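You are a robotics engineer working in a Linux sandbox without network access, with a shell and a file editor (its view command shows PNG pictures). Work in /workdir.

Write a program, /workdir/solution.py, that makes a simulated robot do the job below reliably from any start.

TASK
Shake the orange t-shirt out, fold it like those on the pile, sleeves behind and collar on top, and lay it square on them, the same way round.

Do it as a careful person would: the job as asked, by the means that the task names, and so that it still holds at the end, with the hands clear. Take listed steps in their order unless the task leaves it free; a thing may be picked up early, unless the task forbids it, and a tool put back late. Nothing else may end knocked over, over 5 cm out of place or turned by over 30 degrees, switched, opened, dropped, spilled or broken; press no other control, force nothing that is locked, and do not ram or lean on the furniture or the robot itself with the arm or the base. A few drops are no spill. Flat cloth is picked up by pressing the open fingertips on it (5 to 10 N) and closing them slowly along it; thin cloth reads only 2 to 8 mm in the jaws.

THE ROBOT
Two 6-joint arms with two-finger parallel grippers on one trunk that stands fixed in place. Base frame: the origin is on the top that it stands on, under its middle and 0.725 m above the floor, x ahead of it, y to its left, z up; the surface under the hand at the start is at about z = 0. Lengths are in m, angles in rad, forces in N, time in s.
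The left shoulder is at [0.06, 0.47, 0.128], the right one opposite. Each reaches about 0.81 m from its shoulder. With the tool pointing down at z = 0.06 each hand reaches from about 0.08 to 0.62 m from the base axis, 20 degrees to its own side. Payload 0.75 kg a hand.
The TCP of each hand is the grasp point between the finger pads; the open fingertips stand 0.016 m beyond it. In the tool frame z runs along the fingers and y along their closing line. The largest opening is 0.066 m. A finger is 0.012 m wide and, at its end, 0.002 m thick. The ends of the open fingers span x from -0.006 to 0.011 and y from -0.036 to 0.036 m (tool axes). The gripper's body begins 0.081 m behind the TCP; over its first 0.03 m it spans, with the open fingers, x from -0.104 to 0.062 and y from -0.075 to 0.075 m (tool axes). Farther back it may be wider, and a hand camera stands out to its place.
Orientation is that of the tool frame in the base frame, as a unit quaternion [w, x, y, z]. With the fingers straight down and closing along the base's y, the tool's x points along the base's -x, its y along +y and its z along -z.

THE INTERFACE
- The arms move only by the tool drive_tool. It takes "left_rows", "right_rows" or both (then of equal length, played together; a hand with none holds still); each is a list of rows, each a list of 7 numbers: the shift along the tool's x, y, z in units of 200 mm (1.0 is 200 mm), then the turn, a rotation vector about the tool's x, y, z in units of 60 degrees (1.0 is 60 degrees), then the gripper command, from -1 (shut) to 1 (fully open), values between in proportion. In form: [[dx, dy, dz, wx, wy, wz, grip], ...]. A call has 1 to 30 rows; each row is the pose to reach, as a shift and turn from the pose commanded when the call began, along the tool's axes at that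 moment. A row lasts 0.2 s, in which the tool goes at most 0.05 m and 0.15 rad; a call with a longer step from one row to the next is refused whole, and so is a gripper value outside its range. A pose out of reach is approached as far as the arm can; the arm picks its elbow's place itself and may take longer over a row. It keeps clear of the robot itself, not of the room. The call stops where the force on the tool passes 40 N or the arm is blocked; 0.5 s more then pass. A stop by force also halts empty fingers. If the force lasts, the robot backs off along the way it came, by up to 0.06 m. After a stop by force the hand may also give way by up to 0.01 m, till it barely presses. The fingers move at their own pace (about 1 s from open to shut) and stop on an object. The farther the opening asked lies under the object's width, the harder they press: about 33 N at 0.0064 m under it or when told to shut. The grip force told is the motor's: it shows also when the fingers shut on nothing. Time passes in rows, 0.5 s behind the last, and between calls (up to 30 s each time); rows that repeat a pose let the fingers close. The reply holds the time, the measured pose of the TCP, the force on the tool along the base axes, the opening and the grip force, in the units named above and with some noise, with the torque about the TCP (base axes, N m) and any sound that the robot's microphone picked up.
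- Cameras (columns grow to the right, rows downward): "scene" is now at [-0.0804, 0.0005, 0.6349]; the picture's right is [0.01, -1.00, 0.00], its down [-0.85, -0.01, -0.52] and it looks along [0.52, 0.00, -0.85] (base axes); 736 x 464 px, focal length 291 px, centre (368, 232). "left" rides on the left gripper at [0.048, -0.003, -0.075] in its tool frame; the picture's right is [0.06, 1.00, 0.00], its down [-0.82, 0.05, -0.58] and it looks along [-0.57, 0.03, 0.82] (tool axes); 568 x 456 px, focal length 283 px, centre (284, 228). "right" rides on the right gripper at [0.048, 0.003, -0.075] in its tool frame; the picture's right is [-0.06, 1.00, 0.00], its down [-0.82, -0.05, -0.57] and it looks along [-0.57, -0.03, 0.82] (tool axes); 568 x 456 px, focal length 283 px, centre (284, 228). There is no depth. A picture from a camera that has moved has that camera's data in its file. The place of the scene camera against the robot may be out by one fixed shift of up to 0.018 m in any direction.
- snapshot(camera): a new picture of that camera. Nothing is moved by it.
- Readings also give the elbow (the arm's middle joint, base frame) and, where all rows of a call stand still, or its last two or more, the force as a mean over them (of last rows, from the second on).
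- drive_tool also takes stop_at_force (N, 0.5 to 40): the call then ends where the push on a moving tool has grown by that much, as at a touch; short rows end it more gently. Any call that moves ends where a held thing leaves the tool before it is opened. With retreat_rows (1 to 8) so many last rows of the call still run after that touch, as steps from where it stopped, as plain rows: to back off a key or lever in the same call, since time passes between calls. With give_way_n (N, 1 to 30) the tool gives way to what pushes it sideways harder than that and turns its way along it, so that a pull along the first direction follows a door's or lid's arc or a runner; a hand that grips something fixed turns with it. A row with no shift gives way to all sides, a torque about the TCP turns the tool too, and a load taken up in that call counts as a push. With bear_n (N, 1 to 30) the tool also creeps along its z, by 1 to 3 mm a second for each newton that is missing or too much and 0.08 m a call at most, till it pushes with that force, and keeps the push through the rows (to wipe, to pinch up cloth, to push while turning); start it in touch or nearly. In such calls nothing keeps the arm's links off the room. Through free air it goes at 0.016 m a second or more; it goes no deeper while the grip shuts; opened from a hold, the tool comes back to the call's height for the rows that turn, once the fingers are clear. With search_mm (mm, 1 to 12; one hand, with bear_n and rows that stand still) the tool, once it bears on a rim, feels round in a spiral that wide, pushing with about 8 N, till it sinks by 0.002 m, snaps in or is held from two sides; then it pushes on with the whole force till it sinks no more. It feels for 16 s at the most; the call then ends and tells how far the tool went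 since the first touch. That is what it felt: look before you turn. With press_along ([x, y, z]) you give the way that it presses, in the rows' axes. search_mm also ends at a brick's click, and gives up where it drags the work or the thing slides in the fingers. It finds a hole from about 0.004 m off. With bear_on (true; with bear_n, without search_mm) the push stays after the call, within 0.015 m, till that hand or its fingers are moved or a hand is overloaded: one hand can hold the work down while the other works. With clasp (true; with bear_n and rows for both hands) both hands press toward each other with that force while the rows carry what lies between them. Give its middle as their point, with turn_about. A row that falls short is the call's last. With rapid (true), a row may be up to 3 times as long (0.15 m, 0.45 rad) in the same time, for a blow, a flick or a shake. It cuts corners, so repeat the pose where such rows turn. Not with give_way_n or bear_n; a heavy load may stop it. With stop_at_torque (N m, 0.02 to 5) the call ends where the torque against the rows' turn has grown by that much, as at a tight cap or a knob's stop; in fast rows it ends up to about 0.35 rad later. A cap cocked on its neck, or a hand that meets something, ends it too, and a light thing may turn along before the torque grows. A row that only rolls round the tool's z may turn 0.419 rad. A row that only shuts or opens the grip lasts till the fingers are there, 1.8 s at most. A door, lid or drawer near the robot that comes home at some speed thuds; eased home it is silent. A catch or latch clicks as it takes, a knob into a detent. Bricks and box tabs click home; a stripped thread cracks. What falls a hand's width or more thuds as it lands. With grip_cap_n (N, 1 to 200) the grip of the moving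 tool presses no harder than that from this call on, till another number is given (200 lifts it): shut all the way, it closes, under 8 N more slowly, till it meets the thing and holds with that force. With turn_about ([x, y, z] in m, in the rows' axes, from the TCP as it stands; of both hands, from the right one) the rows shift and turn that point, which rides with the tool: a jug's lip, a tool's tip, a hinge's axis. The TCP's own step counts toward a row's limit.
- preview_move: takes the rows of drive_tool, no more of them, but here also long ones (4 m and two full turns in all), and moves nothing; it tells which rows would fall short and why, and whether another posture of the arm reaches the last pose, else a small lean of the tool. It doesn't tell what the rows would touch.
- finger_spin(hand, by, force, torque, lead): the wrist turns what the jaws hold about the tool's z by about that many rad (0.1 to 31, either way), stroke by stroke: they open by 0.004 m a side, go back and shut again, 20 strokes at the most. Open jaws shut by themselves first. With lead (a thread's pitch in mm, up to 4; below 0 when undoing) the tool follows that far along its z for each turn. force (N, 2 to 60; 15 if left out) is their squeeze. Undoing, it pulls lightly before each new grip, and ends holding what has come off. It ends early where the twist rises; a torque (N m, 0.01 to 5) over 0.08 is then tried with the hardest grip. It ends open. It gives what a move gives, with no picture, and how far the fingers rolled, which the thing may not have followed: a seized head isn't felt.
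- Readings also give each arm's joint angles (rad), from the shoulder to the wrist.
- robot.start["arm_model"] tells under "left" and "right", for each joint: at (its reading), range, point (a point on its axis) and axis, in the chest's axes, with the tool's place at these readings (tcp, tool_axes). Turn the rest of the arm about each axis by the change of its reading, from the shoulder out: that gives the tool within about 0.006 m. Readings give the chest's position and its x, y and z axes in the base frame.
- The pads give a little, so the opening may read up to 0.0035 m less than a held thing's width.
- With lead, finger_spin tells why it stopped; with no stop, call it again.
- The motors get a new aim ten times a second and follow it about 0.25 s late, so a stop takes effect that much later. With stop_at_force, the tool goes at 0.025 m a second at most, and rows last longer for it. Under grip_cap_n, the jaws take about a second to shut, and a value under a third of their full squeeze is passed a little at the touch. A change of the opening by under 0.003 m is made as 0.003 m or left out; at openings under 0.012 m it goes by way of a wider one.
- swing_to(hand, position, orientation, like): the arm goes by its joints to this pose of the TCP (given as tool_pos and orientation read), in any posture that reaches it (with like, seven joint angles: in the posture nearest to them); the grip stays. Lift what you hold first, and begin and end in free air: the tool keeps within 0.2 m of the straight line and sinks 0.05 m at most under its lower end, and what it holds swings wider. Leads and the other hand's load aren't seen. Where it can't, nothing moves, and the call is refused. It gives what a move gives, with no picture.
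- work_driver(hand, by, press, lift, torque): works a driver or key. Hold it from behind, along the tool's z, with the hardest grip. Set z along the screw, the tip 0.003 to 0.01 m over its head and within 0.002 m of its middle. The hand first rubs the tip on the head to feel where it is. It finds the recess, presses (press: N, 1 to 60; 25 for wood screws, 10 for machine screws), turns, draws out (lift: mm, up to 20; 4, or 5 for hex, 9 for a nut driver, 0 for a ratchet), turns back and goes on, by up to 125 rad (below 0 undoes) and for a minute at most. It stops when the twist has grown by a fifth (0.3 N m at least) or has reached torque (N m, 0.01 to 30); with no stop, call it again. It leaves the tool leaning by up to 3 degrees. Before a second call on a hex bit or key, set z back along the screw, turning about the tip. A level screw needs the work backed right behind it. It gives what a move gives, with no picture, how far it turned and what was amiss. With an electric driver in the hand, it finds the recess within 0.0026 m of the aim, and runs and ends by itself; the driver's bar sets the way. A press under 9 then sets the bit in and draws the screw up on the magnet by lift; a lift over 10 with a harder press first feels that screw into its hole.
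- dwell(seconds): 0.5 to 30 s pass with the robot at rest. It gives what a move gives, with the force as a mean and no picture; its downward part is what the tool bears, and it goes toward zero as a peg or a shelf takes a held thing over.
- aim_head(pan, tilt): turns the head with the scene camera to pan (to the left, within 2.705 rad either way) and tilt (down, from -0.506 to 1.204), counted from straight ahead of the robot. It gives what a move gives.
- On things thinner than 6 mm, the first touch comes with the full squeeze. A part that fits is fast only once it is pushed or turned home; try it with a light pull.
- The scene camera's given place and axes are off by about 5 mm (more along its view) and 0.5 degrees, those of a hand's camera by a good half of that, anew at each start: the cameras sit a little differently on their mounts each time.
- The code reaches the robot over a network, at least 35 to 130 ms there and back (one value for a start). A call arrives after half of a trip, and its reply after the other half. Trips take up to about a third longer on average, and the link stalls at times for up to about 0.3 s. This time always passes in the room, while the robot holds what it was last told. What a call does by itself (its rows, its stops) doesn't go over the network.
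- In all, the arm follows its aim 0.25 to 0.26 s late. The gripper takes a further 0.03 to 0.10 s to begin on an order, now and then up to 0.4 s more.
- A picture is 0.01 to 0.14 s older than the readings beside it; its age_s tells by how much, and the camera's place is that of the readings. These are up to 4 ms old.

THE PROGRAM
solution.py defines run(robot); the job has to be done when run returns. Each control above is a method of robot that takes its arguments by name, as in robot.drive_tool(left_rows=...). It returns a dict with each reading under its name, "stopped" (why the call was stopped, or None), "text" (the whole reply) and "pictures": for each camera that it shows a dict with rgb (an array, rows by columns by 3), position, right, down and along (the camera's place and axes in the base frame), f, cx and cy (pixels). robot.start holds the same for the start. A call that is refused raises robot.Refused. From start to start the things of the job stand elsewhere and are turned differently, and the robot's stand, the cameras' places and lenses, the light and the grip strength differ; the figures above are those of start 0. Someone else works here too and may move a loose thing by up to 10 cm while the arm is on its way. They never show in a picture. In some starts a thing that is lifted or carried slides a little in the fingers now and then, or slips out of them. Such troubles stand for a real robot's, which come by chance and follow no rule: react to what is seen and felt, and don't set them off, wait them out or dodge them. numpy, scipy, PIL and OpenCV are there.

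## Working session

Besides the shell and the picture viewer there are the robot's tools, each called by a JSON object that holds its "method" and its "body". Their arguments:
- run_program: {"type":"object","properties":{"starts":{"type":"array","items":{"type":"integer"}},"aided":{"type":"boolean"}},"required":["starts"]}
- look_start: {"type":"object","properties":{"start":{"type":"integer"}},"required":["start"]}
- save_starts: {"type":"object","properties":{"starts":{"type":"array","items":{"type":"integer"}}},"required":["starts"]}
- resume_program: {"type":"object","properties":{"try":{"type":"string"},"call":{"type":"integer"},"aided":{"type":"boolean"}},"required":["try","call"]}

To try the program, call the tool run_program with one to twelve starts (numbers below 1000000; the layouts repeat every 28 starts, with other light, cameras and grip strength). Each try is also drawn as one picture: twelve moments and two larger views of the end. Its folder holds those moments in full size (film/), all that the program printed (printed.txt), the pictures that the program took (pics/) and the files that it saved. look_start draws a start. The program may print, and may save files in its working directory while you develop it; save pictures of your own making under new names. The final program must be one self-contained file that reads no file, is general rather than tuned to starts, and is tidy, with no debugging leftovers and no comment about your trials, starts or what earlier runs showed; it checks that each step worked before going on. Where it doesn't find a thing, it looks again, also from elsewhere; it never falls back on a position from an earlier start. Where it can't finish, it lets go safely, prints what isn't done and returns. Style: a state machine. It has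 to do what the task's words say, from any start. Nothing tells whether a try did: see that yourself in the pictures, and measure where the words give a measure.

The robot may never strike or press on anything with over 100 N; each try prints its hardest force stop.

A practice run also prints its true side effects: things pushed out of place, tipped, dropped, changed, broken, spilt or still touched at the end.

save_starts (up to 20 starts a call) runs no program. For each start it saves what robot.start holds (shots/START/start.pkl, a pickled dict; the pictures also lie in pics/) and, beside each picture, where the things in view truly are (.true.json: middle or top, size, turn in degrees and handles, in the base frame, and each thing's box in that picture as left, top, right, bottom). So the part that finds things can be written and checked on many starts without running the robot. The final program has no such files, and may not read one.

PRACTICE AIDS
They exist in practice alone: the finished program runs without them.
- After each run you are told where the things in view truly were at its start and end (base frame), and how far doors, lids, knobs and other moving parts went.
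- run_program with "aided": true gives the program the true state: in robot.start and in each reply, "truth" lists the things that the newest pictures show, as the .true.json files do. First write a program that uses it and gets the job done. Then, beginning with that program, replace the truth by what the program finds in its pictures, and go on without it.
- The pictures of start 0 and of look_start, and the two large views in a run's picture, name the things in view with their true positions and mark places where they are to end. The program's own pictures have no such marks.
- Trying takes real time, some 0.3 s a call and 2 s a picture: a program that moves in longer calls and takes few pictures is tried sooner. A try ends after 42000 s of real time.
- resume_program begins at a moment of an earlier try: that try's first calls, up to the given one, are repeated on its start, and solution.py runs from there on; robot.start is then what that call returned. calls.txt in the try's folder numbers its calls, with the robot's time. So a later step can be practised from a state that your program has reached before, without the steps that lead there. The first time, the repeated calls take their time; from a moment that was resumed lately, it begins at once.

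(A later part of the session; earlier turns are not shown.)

View /workdir/dev/o.png

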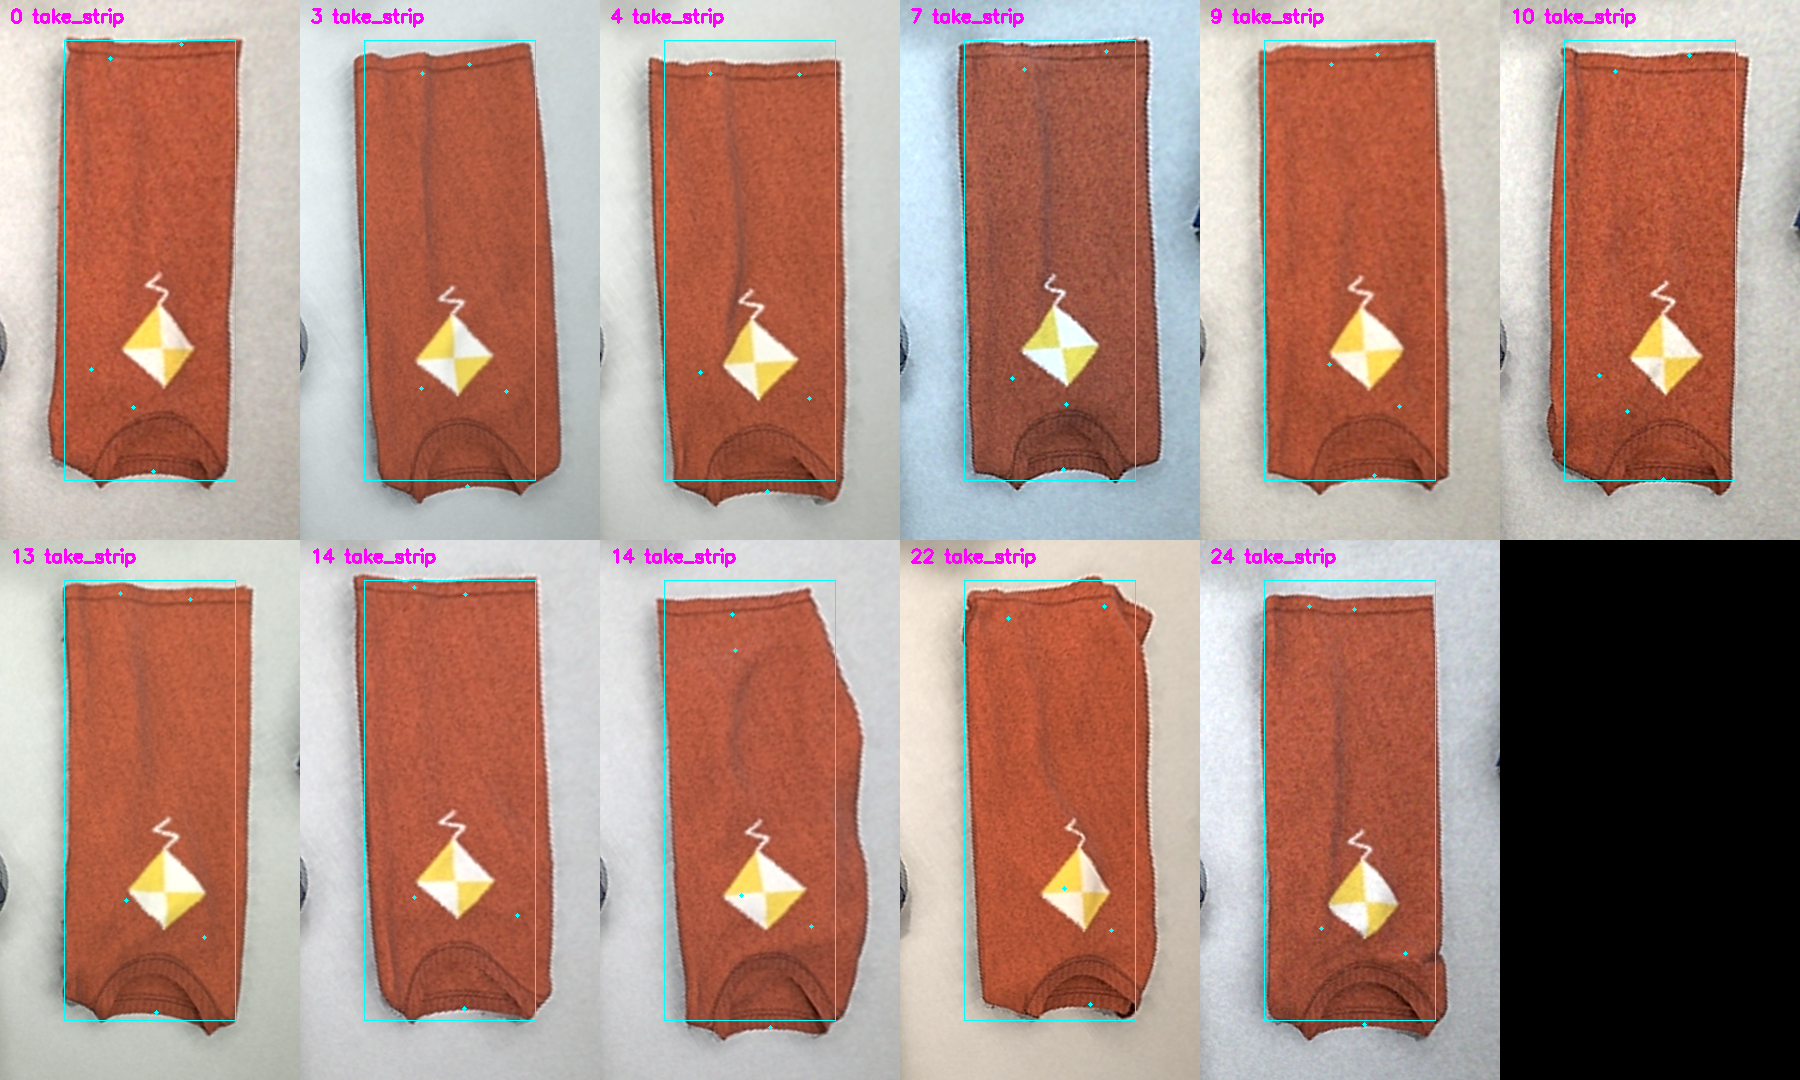

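```bash
cd /workdir/runs; for d in 020_start*; do echo "== $d"; grep -E 'VARIANT|SPREAD|HEM|SIGHT|YOKE|SHOULDER|HELD|AGAIN|STRIP|THIN|PACKET|TROUBLE' $d/log.txt | cut -c1-200; done
```

```text
== 020_start0
VARIANT {'limit': 170, 'twist': (65, 120), 'inset': 0.036, 'taut': 0.009}
SPREAD 0.159 0.121
HEM 0.957 196.877 [0.326 0.303]
SIGHT [ 7.019  8.507 -2.012] [-0.381 -1.792 -0.474] 227 0.947
YOKE 0.659
AGAIN the collar does not lie flat
YOKE 0.909
SHOULDER 1.0 209.185 [ 0.157 -0.119] True
HELD [0.178 0.176 0.175 0.175 0.174 0.173 0.171 0.17  0.167] [-0.002  0.012] 0.04 [0.185 0.185]
AGAIN the sides are not folded evenly
HELD [0.161 0.16  0.16  0.162 0.162 0.163 0.164 0.164 0.164] [-0.003 -0.012] 0.0 [0.186 0.175]
AGAIN the sides are not folded evenly
HELD [0.165 0.162 0.164 0.165 0.164 0.164 0.165 0.165 0.164] [-0.003 -0.007] 0.0 [0.188 0.185]
STRIP [ 0.214 -0.014] 60.116 [0.175 0.17  0.167 0.166 0.17  0.169 0.171 0.173 0.171] 0.432 0.004 neck 0.016 creases 0.6
PACKET [-0.118  0.098 -0.125  0.107] w 0.217 neck 0.002 pile 0.193 0.217
AGAIN the shirt does not lie square on the pile
PACKET [-0.095  0.114 -0.129  0.104] w 0.209 neck 0.025 pile 0.193 0.217
PACKET [-0.09   0.116 -0.124  0.117] w 0.205 neck 0.034 pile 0.193 0.217
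== 020_start10
VARIANT {'limit': 170, 'twist': (65, 120), 'inset': 0.04, 'taut': 0.009}
SPREAD 0.267 0.215
HEM 1.0 196.344 [0.314 0.267]
SIGHT [ 6.426  1.973 -0.608] [-0.262  1.603  0.622] 352 1.0
YOKE 0.705
AGAIN the collar does not lie flat
YOKE 0.727
SHOULDER 0.727 211.135 [ 0.151 -0.132] True
TROUBLE no shoulder lies flat
SPREAD 0.083 0.139
SPREAD 0.221 0.165
HEM 0.826 191.67 [0.327 0.268]
SIGHT [ 6.793 -2.818  2.859] [ 1.009 -1.15   1.752] 281 0.904
YOKE 0.591
AGAIN the collar does not lie flat
YOKE 0.864
SHOULDER 0.886 232.532 [ 0.236 -0.153] True
SIGHT [-7.222 13.041  3.425] [-0.294 -3.761  0.065] 212 1.0
HELD [0.175 0.175 0.173 0.172 0.171 0.172 0.172 0.174 0.173] [0.004 0.005] 0.0 [0.185 0.185]
STRIP [ 0.209 -0.022] 60.116 [0.178 0.179 0.178 0.18  0.181 0.181 0.183 0.182 0.18 ] 0.427 0.004 neck 0.026 creases 0.32
PACKET [-0.121  0.101 -0.113  0.112] w 0.221 neck 0.021 pile 0.192 0.218
PACKET [-0.121  0.099 -0.114  0.121] w 0.22 neck 0.022 pile 0.192 0.218
== 020_start13
VARIANT {'limit': 170, 'twist': (110, 50), 'inset': 0.036, 'taut': 0.009}
SPREAD 0.159 0.123
HEM 1.0 201.752 [0.307 0.321]
SIGHT [10.761 -0.557 -0.28 ] [-0.221  0.9    1.587] 312 0.936
YOKE 1.0
SHOULDER 1.0 206.773 [ 0.164 -0.111] True
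SIGHT [8.68  5.093 2.053] [ 0.826 -2.988  0.398] 391 0.992
HELD [0.175 0.173 0.173 0.173 0.173 0.173 0.174 0.173 0.172] [0.004 0.004] 0.0 [0.185 0.185]
STRIP [ 0.223 -0.024] 60.994 [0.172 0.175 0.175 0.174 0.174 0.176 0.175 0.176 0.179] 0.429 0.007 neck 0.001 creases 0.16
PACKET [-0.093  0.115 -0.108  0.122] w 0.207 neck -0.005 pile 0.194 0.219
PACKET [-0.091  0.118 -0.101  0.127] w 0.209 neck 0.002 pile 0.194 0.219
== 020_start14
VARIANT {'limit': 170, 'twist': (65, 120), 'inset': 0.04, 'taut': 0.014}
TROUBLE no room for the hand
SPREAD 0.201 0.139
HEM 0.957 201.512 [0.333 0.33 ]
SIGHT [ 5.833 10.017  3.07 ] [1.779 0.963 4.766] 382 0.99
YOKE 1.0
SHOULDER 1.0 200.281 [ 0.151 -0.088] True
SIGHT [  5.747 -10.517   3.215] [-0.331 -0.073 -2.285] 835 0.998
HELD [0.161 0.16  0.16  0.159 0.158 0.158 0.159 0.157 0.157] [-0.012 -0.008] 0.0 [0.185 0.185]
STRIP [ 0.225 -0.016] 65.043 [0.17  0.175 0.178 0.178 0.178 0.178 0.178 0.178 0.178] 0.432 0.001 neck -0.001 creases 0.0
PACKET [-0.115  0.107 -0.128  0.116] w 0.223 neck 0.017 pile 0.195 0.218
TROUBLE the shirt does not lie neatly on the pile
SPREAD 0.237 0.193
HEM 1.0 198.874 [0.334 0.317]
SIGHT [ 3.275 11.359  0.013] [ 2.015 -0.682  5.016] 413 0.988
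YOKE 0.886
SHOULDER 0.886 210.264 [ 0.152 -0.115] True
SIGHT [  6.632 -10.101   2.96 ] [ 0.075  0.398 -2.003] 666 1.0
HELD [0.177 0.176 0.178 0.18  0.18  0.175 0.17  0.162 0.154] [-0.01   0.022] 1.28 [0.185 0.185]
AGAIN the sides are not folded evenly
HELD [0.179 0.176 0.177 0.177 0.178 0.179 0.176 0.171 0.163] [-0.     0.015] 1.04 [0.193 0.173]
AGAIN the sides are not folded evenly
HELD [0.173 0.171 0.168 0.17  0.173 0.175 0.178 0.175 0.168] [0.006 0.   ] 1.48 [0.194 0.161]
STRIP [ 0.225 -0.035] 66.24 [0.173 0.184 0.187 0.18  0.181 0.185 0.188 0.178 0.167] 0.43 0.01 neck -0.014 creases 1.12
TROUBLE no room for the hand
== 020_start22
VARIANT {'limit': 170, 'twist': (65, 120), 'inset': 0.04, 'taut': 0.014}
SPREAD 0.147 0.111
HEM 0.935 203.702 [0.321 0.33 ]
SIGHT [11.352 -0.458  1.672] [-0.288 -0.598  0.675] 313 0.923
YOKE 1.0
SHOULDER 1.0 203.297 [ 0.152 -0.093] True
SIGHT [10.303 -3.919 -2.763] [-1.704 -0.944 -0.429] 746 1.0
HELD [0.167 0.166 0.164 0.165 0.166 0.168 0.167 0.167 0.167] [-0.001 -0.005] 0.76 [0.185 0.185]
STRIP [ 0.228 -0.021] 64.292 [0.172 0.172 0.173 0.172 0.172 0.174 0.176 0.176 0.171] 0.421 0.009 neck 0.006 creases 1.36
PACKET [-0.093  0.104 -0.112  0.099] w 0.197 neck 0.012 pile 0.193 0.217
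PACKET [-0.09   0.105 -0.109  0.111] w 0.195 neck 0.014 pile 0.193 0.217
== 020_start23
VARIANT {'limit': 170, 'twist': (110, 50), 'inset': 0.04, 'taut': 0.009}
SPREAD 0.151 0.091
HEM 1.0 201.344 [0.303 0.285]
SIGHT [5.404 1.142 1.234] [-0.697  0.266  0.069] 288 0.993
YOKE 0.75
AGAIN the collar does not lie flat
YOKE 0.75
SHOULDER 0.727 225.465 [ 0.197 -0.15 ] True
TROUBLE no shoulder lies flat
SPREAD 0.081 0.101
SPREAD 0.087 0.161
SPREAD 0.197 0.147
HEM 1.0 201.189 [0.312 0.291]
SIGHT [ 4.022  2.337 -1.907] [-0.303 -2.192  0.667] 159 0.906
YOKE 0.932
SHOULDER 0.886 234.287 [ 0.235 -0.155] False
SIGHT [-0.693  9.231  6.733] [-1.612 -5.248 -1.825] 202 0.98
AGAIN the front is not on top
AGAIN the front is not on top
TROUBLE the front is not on top
== 020_start24
VARIANT {'limit': 170, 'twist': (65, 120), 'inset': 0.036, 'taut': 0.009}
SPREAD 0.193 0.143
HEM 0.891 204.311 [0.317 0.322]
YOKE 0.818
SHOULDER 1.0 208.929 [ 0.147 -0.114] True
SIGHT [1.608 0.021 3.085] [ 2.121 -0.125  2.456] 322 1.0
HELD [0.176 0.177 0.178 0.179 0.181 0.181 0.182 0.181 0.178] [0.014 0.005] 0.0 [0.185 0.185]
AGAIN the sides are not folded evenly
HELD [0.162 0.163 0.165 0.165 0.168 0.167 0.168 0.169 0.165] [ 0.001 -0.009] 0.08 [0.174 0.181]
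AGAIN the sides are not folded evenly
HELD [0.166 0.168 0.168 0.169 0.169 0.168 0.169 0.168 0.167] [ 0.    -0.003] 1.0 [0.173 0.188]
STRIP [ 0.214 -0.03 ] 63.375 [0.165 0.169 0.167 0.169 0.169 0.171 0.171 0.171 0.168] 0.428 0.003 neck 0.006 creases 2.28
PACKET [-0.089  0.105 -0.107  0.108] w 0.194 neck 0.004 pile 0.193 0.22
PACKET [-0.079  0.109 -0.102  0.125] w 0.188 neck 0.01 pile 0.193 0.22
== 020_start27
VARIANT {'limit': 170, 'twist': (110, 50), 'inset': 0.04, 'taut': 0.014}
SPREAD 0.275 0.223
HEM 1.0 200.885 [0.31  0.301]
SIGHT [10.649  9.873  0.653] [ 0.051  0.051 -3.884] 183 1.0
YOKE 0.727
AGAIN the collar does not lie flat
YOKE 0.75
SHOULDER 0.75 215.629 [ 0.168 -0.12 ] True
TROUBLE no shoulder lies flat
SPREAD 0.073 0.137
SPREAD 0.123 0.107
HEM 1.0 180.149 [0.291 0.324]
SIGHT [-12.267  10.713   7.775] [-3.355  0.183  7.792] 188 0.676
YOKE 0.659
AGAIN the collar does not lie flat
YOKE 0.659
SHOULDER 0.727 216.916 [ 0.243 -0.097] False
TROUBLE no shoulder lies flat
== 020_start3
VARIANT {'limit': 170, 'twist': (110, 50), 'inset': 0.04, 'taut': 0.014}
SPREAD 0.147 0.067
HEM 0.957 205.717 [0.312 0.31 ]
SIGHT [ 7.697  9.998 -0.246] [ 0.577 -0.904 -1.936] 300 0.983
YOKE 0.727
AGAIN the collar does not lie flat
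YOKE 0.75
SHOULDER 0.682 231.073 [ 0.223 -0.15 ] True
TROUBLE no shoulder lies flat
SPREAD 0.109 0.137
SPREAD 0.271 0.279
HEM 1.0 206.477 [0.289 0.337]
SIGHT [11.165 10.118  0.794] [ 0.84  -0.664 -2.613] 223 0.964
YOKE 1.0
SHOULDER 1.0 202.146 [ 0.158 -0.098] True
SIGHT [  1.121 -11.241   0.338] [-0.241  0.034 -4.44 ] 678 1.0
HELD [0.158 0.158 0.16  0.161 0.161 0.161 0.16  0.159 0.159] [-0.008 -0.011] 1.2 [0.185 0.185]
AGAIN the sides are not folded evenly
HELD [0.169 0.169 0.168 0.169 0.168 0.168 0.168 0.168 0.166] [-0.001  0.   ] 1.16 [0.191 0.194]
STRIP [ 0.22 -0.03] 65.54 [0.183 0.184 0.183 0.185 0.186 0.186 0.183 0.181 0.178] 0.434 0.002 neck -0.002 creases 0.0
PACKET [-0.12   0.104 -0.124  0.103] w 0.224 neck -0.003 pile 0.194 0.218
PACKET [-0.12   0.106 -0.117  0.116] w 0.227 neck 0.019 pile 0.194 0.218
== 020_start4
VARIANT {'limit': 170, 'twist': (65, 120), 'inset': 0.036, 'taut': 0.014}
SPREAD 0.133 0.097
HEM 0.913 206.978 [0.228 0.318]
SIGHT [-2.109  7.503  1.577] [1.091 0.324 2.08 ] 213 1.0
YOKE 1.0
SHOULDER 0.977 217.424 [ 0.171 -0.107] True
SIGHT [-2.881  0.306  5.029] [ 0.381 -0.519  3.72 ] 331 0.994
HELD [0.16  0.161 0.16  0.16  0.161 0.16  0.16  0.162 0.164] [-0.005 -0.012] 0.0 [0.185 0.185]
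AGAIN the sides are not folded evenly
HELD [0.167 0.168 0.169 0.168 0.167 0.168 0.169 0.17  0.171] [ 0.003 -0.004] 0.12 [0.189 0.194]
STRIP [ 0.21  -0.034] 64.088 [0.171 0.176 0.178 0.18  0.182 0.182 0.184 0.186 0.186] 0.428 0.003 neck 0.011 creases 1.2
TROUBLE no room for the hand
SPREAD 0.213 0.171
HEM 1.0 192.657 [0.315 0.276]
SIGHT [1.936 9.398 0.329] [0.659 0.16  0.037] 221 0.995
YOKE 0.659
AGAIN the collar does not lie flat
YOKE 0.795
SHOULDER 0.818 227.696 [ 0.19  -0.143] True
TROUBLE no shoulder lies flat
== 020_start7
VARIANT {'limit': 170, 'twist': (110, 50), 'inset': 0.04, 'taut': 0.009}
SPREAD 0.241 0.203
HEM 0.913 199.324 [0.311 0.296]
SIGHT [ 6.953 14.586  1.305] [ 0.176 -0.28  -1.648] 223 0.951
YOKE 1.0
SHOULDER 1.0 210.905 [ 0.162 -0.115] True
SIGHT [ 5.096 -4.477 -1.388] [-0.041 -1.042  1.015] 157 0.994
HELD [0.157 0.158 0.157 0.158 0.158 0.159 0.159 0.159 0.157] [-0.009 -0.013] 2.72 [0.185 0.185]
AGAIN the sides are not folded evenly
HELD [0.162 0.162 0.161 0.16  0.159 0.159 0.159 0.158 0.159] [-0.011 -0.006] 3.28 [0.192 0.195]
AGAIN the sides are not folded evenly
HELD [0.172 0.172 0.172 0.171 0.172 0.17  0.17  0.169 0.169] [0.    0.004] 3.16 [0.201 0.201]
STRIP [ 0.226 -0.021] 64.508 [0.185 0.185 0.183 0.182 0.183 0.181 0.182 0.183 0.184] 0.428 0.005 neck -0.003 creases 1.6
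PACKET [-0.123  0.113 -0.115  0.098] w 0.236 neck -0.001 pile 0.192 0.215
TROUBLE the shirt does not lie neatly on the pile
TROUBLE the left hand holds nothing
== 020_start9
VARIANT {'limit': 170, 'twist': (110, 50), 'inset': 0.036, 'taut': 0.014}
SPREAD 0.233 0.161
HEM 0.978 199.146 [0.328 0.31 ]
SIGHT [ 0.052  8.998 -4.12 ] [-1.055 -5.607  2.279] 200 0.855
YOKE 0.909
SHOULDER 1.0 205.793 [ 0.142 -0.103] True
SIGHT [ 0.585 -3.228 -0.275] [ 0.486  0.433 -3.863] 361 1.0
HELD [0.169 0.169 0.17  0.17  0.169 0.169 0.167 0.165 0.163] [-0.004  0.003] 0.0 [0.185 0.185]
STRIP [ 0.219 -0.023] 63.91 [0.175 0.176 0.175 0.176 0.178 0.179 0.177 0.173 0.172] 0.432 0.003 neck 0.012 creases 0.0
PACKET [-0.114  0.112 -0.114  0.103] w 0.226 neck 0.009 pile 0.196 0.216
TROUBLE the shirt does not lie neatly on the pile
SPREAD 0.237 0.169
HEM 0.957 197.664 [0.331 0.299]
SIGHT [ 1.695  8.178 -1.359] [-1.369 -2.897  1.871] 210 0.914
YOKE 0.75
AGAIN the collar does not lie flat
YOKE 0.659
SHOULDER 0.659 211.638 [ 0.159 -0.104] True
TROUBLE no shoulder lies flat
```

```bash
cd /workdir/dev; cat sh.py; cat sho.py; diff job_019.py job.py | head -150
```

```text
"""sh.py run tag [starts] : top-down sheet of the snapshot after LOOK tag"""
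from util import *
import glob,sys,re,os
def snaps(run,s):
    d=f'/workdir/runs/{run}_start{s}'; out=[]; tag=''; cam=np.zeros(3)
    fs=sorted(glob.glob(d+'/pics/*_scene.png')); rec=pickle.load(open(d+'/rec.pkl','rb'))
    T=[r[3].get('truth') for r in rec if r[0]=='snapshot' and r[1]['camera']=='scene']
    fs=fs[len(fs)-len(T):]; k=0
    for l in open(d+'/log.txt'):
        if l.startswith('LOOK'): tag=l[5:].strip()
        if l.startswith('TROUBLE'): tag='trouble'
        if l.startswith('CAM'): cam=np.array(re.findall(r'-?\d+\.\d*(?:e-?\d+)?',l),float)
        if ' snap scene' in l: out.append([tag,fs[k],T[k]]); k+=1
    return out,cam
def load(f,cam):
    p=loadpic(f); p['position']=p['position']+cam; return p
if __name__=='__main__':
    run,tags=sys.argv[1:3]; S=[int(a) for a in sys.argv[3].split(',')] if len(sys.argv)>3 and sys.argv[3]!='all' else sorted(int(d.split('start')[1]) for d in glob.glob(f'/workdir/runs/{run}_start*'))
    raw=len(sys.argv)>4 and sys.argv[4]=='raw'; ims=[]; res=float(os.environ.get('RES',0.0015)); cols=int(os.environ.get('COLS',4))
    box=eval(os.environ.get('BOX','(-0.08,0.56),(-0.32,0.36)'))
    for s in S:
        L,cam=snaps(run,s)
        for tag in tags.split(','):
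          for t,f,T in L:
            if t!=tag: continue
            p=load(f,cam)
            if raw: im=cv2.resize(cv2.cvtColor(p['rgb'],cv2.COLOR_RGB2BGR)[:400,130:650],None,fx=.9,fy=.9,interpolation=cv2.INTER_AREA)
            else: im=top(p,float(os.environ.get('Z',0.004)),*box,res)
            im=np.clip(im*(215/np.percentile(im,85)),0,255).astype('u1')
            T=[x for x in (T or []) if 'orange' in x['name']]
            if T and not raw:
                for k,c in enumerate(T[0]['own_corners']+[T[0]['neck']]):
                    q=(int((box[1][1]-c[1])/res),int((box[0][1]-c[0])/res)); cv2.circle(im,q,2,(255,255,0),-1)
            cv2.putText(im,f'{s} {t}',(30,40),0,.7,(255,0,255),2); ims.append(im)
    while len(ims)%cols: ims.append(ims[0]*0)
    cv2.imwrite('/workdir/dev/o.png',np.vstack([np.hstack(ims[i:i+cols]) for i in range(0,len(ims),cols)]))
"""sho.py run: the shoulder hold against the true neck"""
import pickle,numpy as np,math,sys,glob,re
exec(open('/workdir/dev/lib.py').read())
for run in sys.argv[1:]:
  for s in sorted(int(d.split('start')[1]) for d in glob.glob(f'/workdir/runs/{run}_start*')):
    rec=pickle.load(open(f'/workdir/runs/{run}_start{s}/rec.pkl','rb')); L=open(f'/workdir/runs/{run}_start{s}/log.txt').read().split('\n')
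    last={}
    for r in rec:
        last.update(r[3]); r[3].update(last)
    num=lambda l:int(re.search(r'#(\d+)',l)[1])-1
    ks=[i for i,l in enumerate(L) if l.startswith('SHOULDER')]
    if not ks: continue
    k=ks[-1]; f=[float(x) for x in re.findall(r'-?\d+\.\d*',L[k])]; yaw=math.radians(f[1]); org=np.array(f[2:4])
    snap=num([l for l in L[:k] if ' snap ' in l][-1]); O=lambda i:[x for x in rec[i][3]['truth'] if 'orange' in x['name']][0]
    b=[num(l) for l in L[k:] if 'bear_n' in l]
    if not b: continue
    def tip(i,h):
        q=rec[i][3]; P=Pose.of(q[h+'_tool_pos'],Rotation.from_quat(np.roll(q[h+'_orientation'],-1)),0); return P.p+TIP*P.rotation().apply(UP),P
    A=np.array([direction(yaw-math.pi/2),direction(yaw)]); nk=np.array(O(snap)['neck'][:2]); t,P=tip(b[0],'right')
    out=f"{run} {s:2d} yaw {f[1]:.0f} est-neck {(1e3*A@(org-nk)).round()} tip-neck {(1e3*A@(t[:2]-nk)).round()} z {t[2]*1e3:.0f} w {rec[b[0]][3]['right_width']} lean {P.lean.round(2)}"
    for j,l in enumerate(L[k:]):
        if l.startswith('HELD'):
            i=num([l for l in L[:k+j] if ' snap ' in l][-1]); t,P=tip(i,'right'); a=math.radians(62); B=np.array([direction(a-math.pi/2),direction(a)])
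            out+=f" | held {(1e3*B@(np.array(O(i)['neck'][:2])-t[:2])).round()}"
        if l.startswith('STRIP') and 'neck' in l: out+=' strip neck '+l.split('neck')[1].split()[0]; break
    print(out)
6c6
< SHOULDER_HOLD = 0.1     # the holds for the side fold lie this far from the shirt's middle
---
> SHOULDER_HOLD = 0.097   # the holds for the side fold lie this far from the shirt's middle
16a17,18
> PINCH_LEANS = (0.68, -0.03)     # how far the left and the right hand then lean toward the other
> DRAPE_LEANS = (0.75, -0.05)
149,150c151,158
<     def take(self, poses, opening=0.04):
<         """Pinches the cloth up at these poses and makes sure that each hand holds it."""
---
>     def sighted(self, hand, pose, shape):
>         """The pose corrected by what the hand's own camera shows of the shirt's outline from just above it."""
>         self.arms.move(speed=0.2, **{hand: [pose.moved(at(-0.01 * direction(pose.heading), 0.035))] * 2})
>         picture = self.robot.snapshot(camera=hand)['pictures'][hand]
>         return pose.moved(-at(hand_error(picture, self.arms.measured(hand).tips(), shape), 0.0))
> 
>     def take(self, poses, opening=0.04, shape=None):
>         """Pinches the cloth up at these poses, exactly if its shape is given, and makes sure that each hand holds it."""
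154a163,165
>         if shape:
>             poses = {h: self.sighted(h, q, shape) for h, q in poses.items()}
>         if len(poses) == 2: arms.move(speed=0.2, **{h: [q.moved(0.025 * UP)] * 2 for h, q in poses.items()}); [self.robot.snapshot(camera=h) for h in HANDS]  #dev
160a172
>                     pose = pose.moved(at(0.01 * unit(arms.pose[OTHER[hand]].p - pose.p), 0.0))
184c196
<         return abreast(self.aim, self.span, s, z, V['over'], lean)
---
>         return abreast(self.aim, self.span, s, z, DRAPE_LEANS, lean)
284c296
<         self.take({'left': pinch_pose('left', spot, corner.yaw - 2 * math.pi)})
---
>         self.take({'left': pinch_pose('left', spot, corner.yaw - 2 * math.pi)}, shape=shape)
289c301
<         span, twist = min(DIAGONAL_SPAN, self.arms.span()), (R(-45), 0.0)
---
>         span, twist = min(DIAGONAL_SPAN, self.arms.span()), (R(-45), R(V['twist'][self.repeats]))
304c316
<         if quality < 0.78:
---
>         if quality < 0.8 and self.repeats < 1:
316c328
<         expect(quality > 0.76, 'no shoulder lies flat')
---
>         expect(quality > 0.88, 'no shoulder lies flat')
319,320c331,332
<         self.take({'right': pinch_pose('right', spot, yoke.yaw - math.pi - R(3))})
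<         self.turn_heights = np.array([0.184, 0.19])
---
>         self.take({'right': pinch_pose('right', spot, yoke.yaw - math.pi - R(3))}, shape=shape)
>         self.turn_heights = np.array([0.185, 0.185])
366c378
<         spot = Frame(strip.frame.xy(0, V['mid']), strip.frame.yaw)
---
>         spot = Frame(strip.frame.xy(0, 0.007), strip.frame.yaw + R(1))
368c380
<         self.take(abreast(spot, span, 0.0, 0.012, V['leans']), 0.056)
---
>         self.take(abreast(spot, span, 0.0, 0.012, PINCH_LEANS), 0.056)
373c385
<                 self.arms.move(speed=0.2, opening=dict.fromkeys(HANDS, 0.056), jaws_first=True, **abreast(spot, span, 0.0, 0.04, V['leans']))
---
>                 self.arms.move(speed=0.2, opening=dict.fromkeys(HANDS, 0.056), jaws_first=True, **abreast(spot, span, 0.0, 0.04, PINCH_LEANS))
376c388
<                 self.take(abreast(spot, span, 0.0, 0.012, V['leans']), 0.056)
---
>                 self.take(abreast(spot, span, 0.0, 0.012, PINCH_LEANS), 0.056)
378c390
<         self.arms.move(speed=0.24, **abreast(spot, self.span, 0.0, 0.29, V['leans']))
---
>         self.arms.move(speed=0.24, **abreast(spot, self.span, 0.0, 0.29, PINCH_LEANS))
381c393
<         self.aim = Frame(self.pile.frame.xy(0, -0.003), self.pile.frame.yaw + R(1.5))
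---
>         self.aim = Frame(self.pile.frame.xy(-0.002, -0.003), self.pile.frame.yaw)
388,391c400,402
<         arms.move(speed=0.2, **through(self.over_pile(-0.145, 0.29), self.over_pile(-0.135, 0.255)))
<         if not self.repeats: self.peek('ready')  #dev
<         lean = V['lean3']
<         for s, z, part in ((-0.065, 0.185, 0.25), (0.02, 0.112, 0.65), (0.088, 0.06, 1.0)):
---
>         arms.move(speed=0.2, **self.over_pile(-0.145, 0.29))
>         lean = -0.2
>         for s, z, part in ((-0.135, 0.252, 0.0), (-0.065, 0.185, 0.25), (0.02, 0.112, 0.65), (0.088, 0.058, 1.0)):
393a405
>             if z > 0.25 and not self.repeats: self.peek('ready')  #dev
423c435
<         holding = [h for h in HANDS if self.arms.holds(h)][-1:]
---
>         holding = [h for h in HANDS if self.arms.holds(h)][:1]
```

```bash
cd /workdir/dev; BOX='(0.04,0.52),(-0.3,0.36)' RES=0.0015 COLS=4 python3 sh.py 020 take_shoulder all; cp o.png o1.png; BOX='(0.04,0.52),(-0.3,0.36)' RES=0.0015 COLS=4 python3 sh.py 019 take_shoulder all; cp o.png o2.png; grep -E 'YOKE|SHOULDER' ../runs/019_start*/log.txt | cut -c9-90
```

```text
019_start0/log.txt:YOKE 0.977
019_start0/log.txt:SHOULDER 1.0 222.559 [ 0.189 -0.112] True
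019_start1/log.txt:YOKE 1.0
019_start1/log.txt:SHOULDER 1.0 210.65 [ 0.165 -0.112] True
019_start10/log.txt:YOKE 0.727
019_start10/log.txt:YOKE 0.682
019_start10/log.txt:YOKE 0.659
019_start11/log.txt:YOKE 0.977
019_start11/log.txt:SHOULDER 0.955 215.906 [ 0.174 -0.112] True
019_start2/log.txt:YOKE 0.773
019_start2/log.txt:YOKE 0.841
019_start2/log.txt:SHOULDER 1.0 220.469 [ 0.199 -0.144] True
019_start3/log.txt:YOKE 1.0
019_start3/log.txt:SHOULDER 1.0 208.91 [ 0.159 -0.12 ] True
019_start4/log.txt:YOKE 0.75
019_start4/log.txt:YOKE 0.773
019_start4/log.txt:YOKE 0.727
019_start5/log.txt:YOKE 0.932
019_start5/log.txt:SHOULDER 1.0 210.908 [ 0.17  -0.115] True
019_start6/log.txt:YOKE 0.886
019_start6/log.txt:SHOULDER 0.977 202.575 [ 0.156 -0.116] True
019_start7/log.txt:YOKE 0.818
019_start7/log.txt:SHOULDER 0.818 217.46 [ 0.174 -0.069] True
019_start8/log.txt:YOKE 0.841
019_start8/log.txt:SHOULDER 0.977 227.07 [ 0.197 -0.125] True
019_start9/log.txt:YOKE 1.0
019_start9/log.txt:SHOULDER 1.0 219.646 [ 0.183 -0.113] True
```

View /workdir/dev/o1.png

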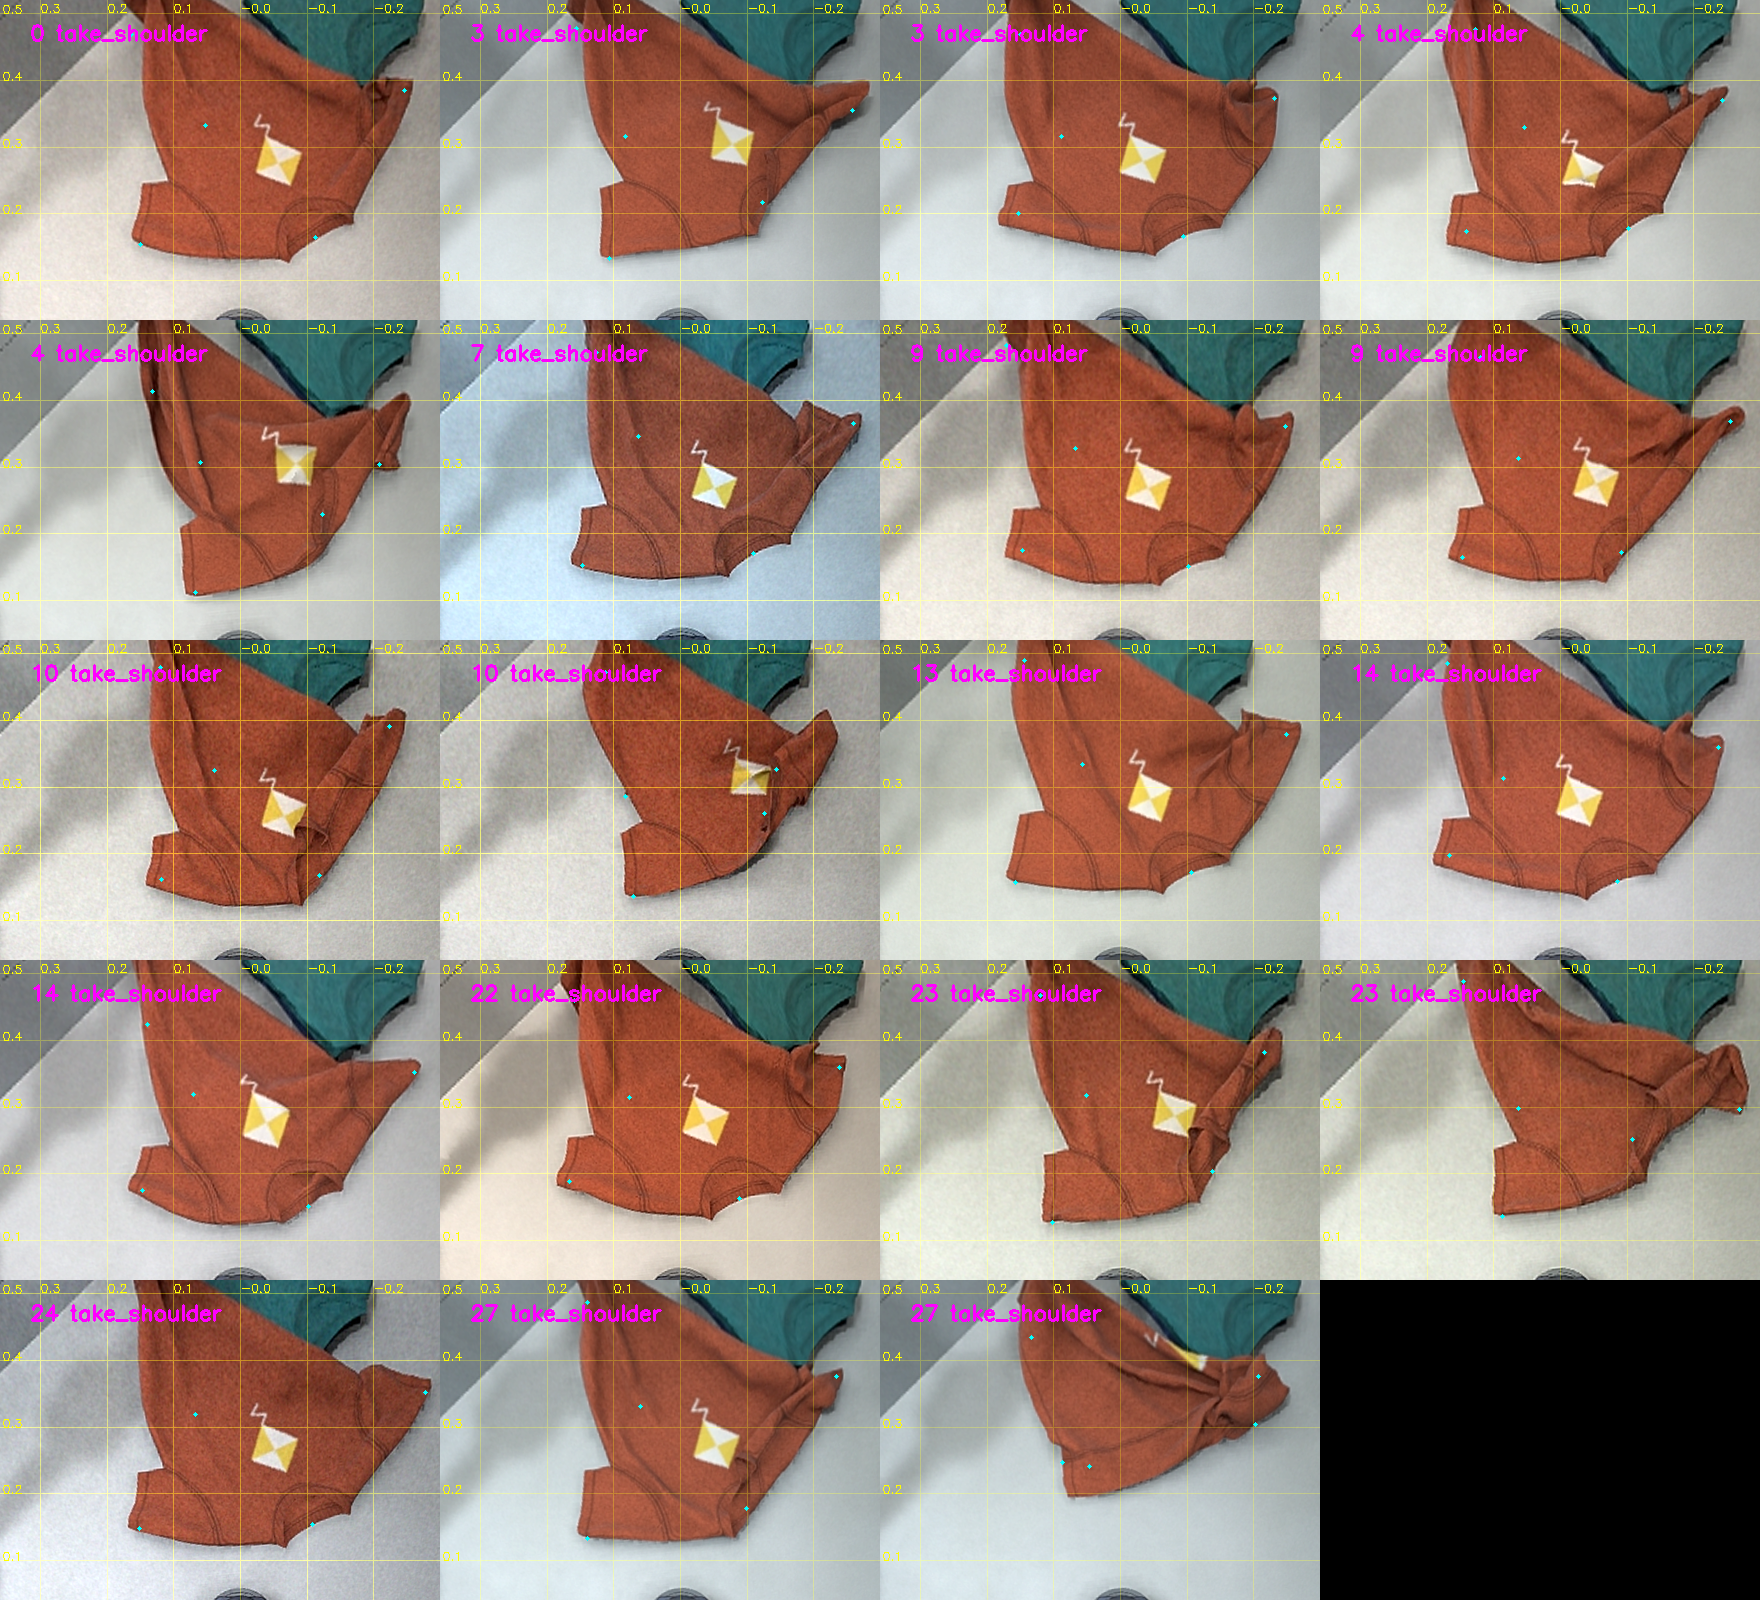

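View /workdir/dev/o2.png

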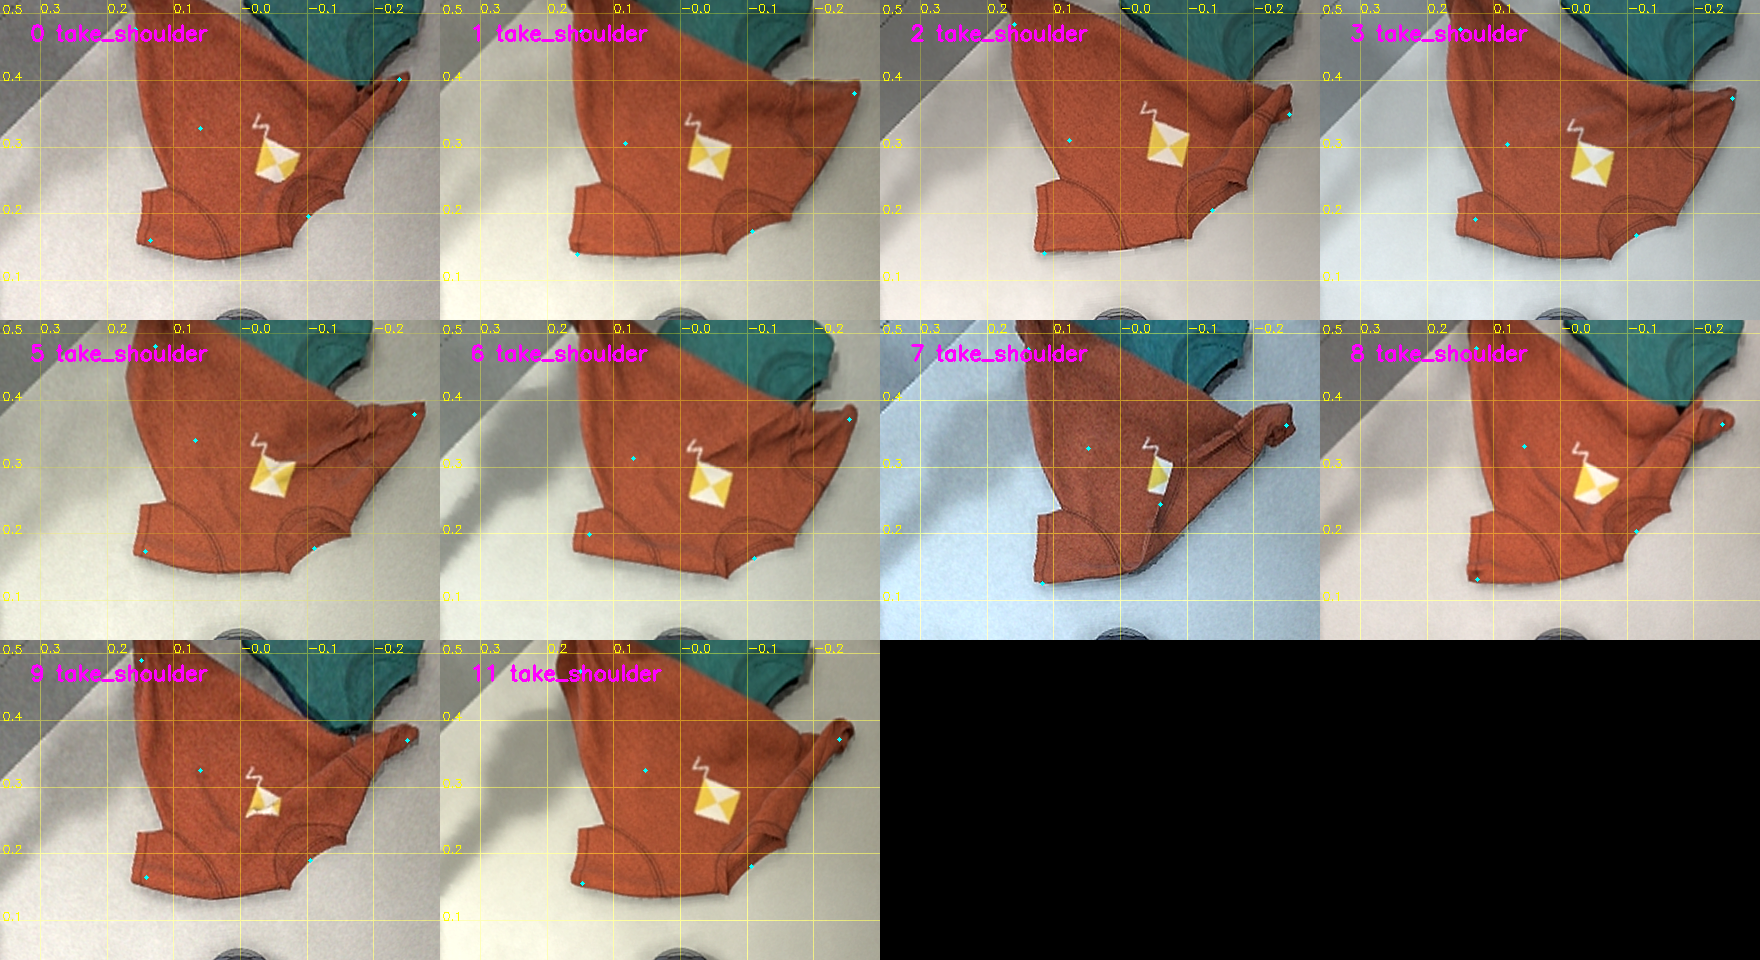

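```bash
cd /workdir/dev; RES=0.001 COLS=5 python3 fr.py 020 'drape\d*' pile; cp o.png o1.png; COLS=5 python3 sh.py 020 hangP,ready all raw; cp o.png o2.png
```

```text
(no output)
```

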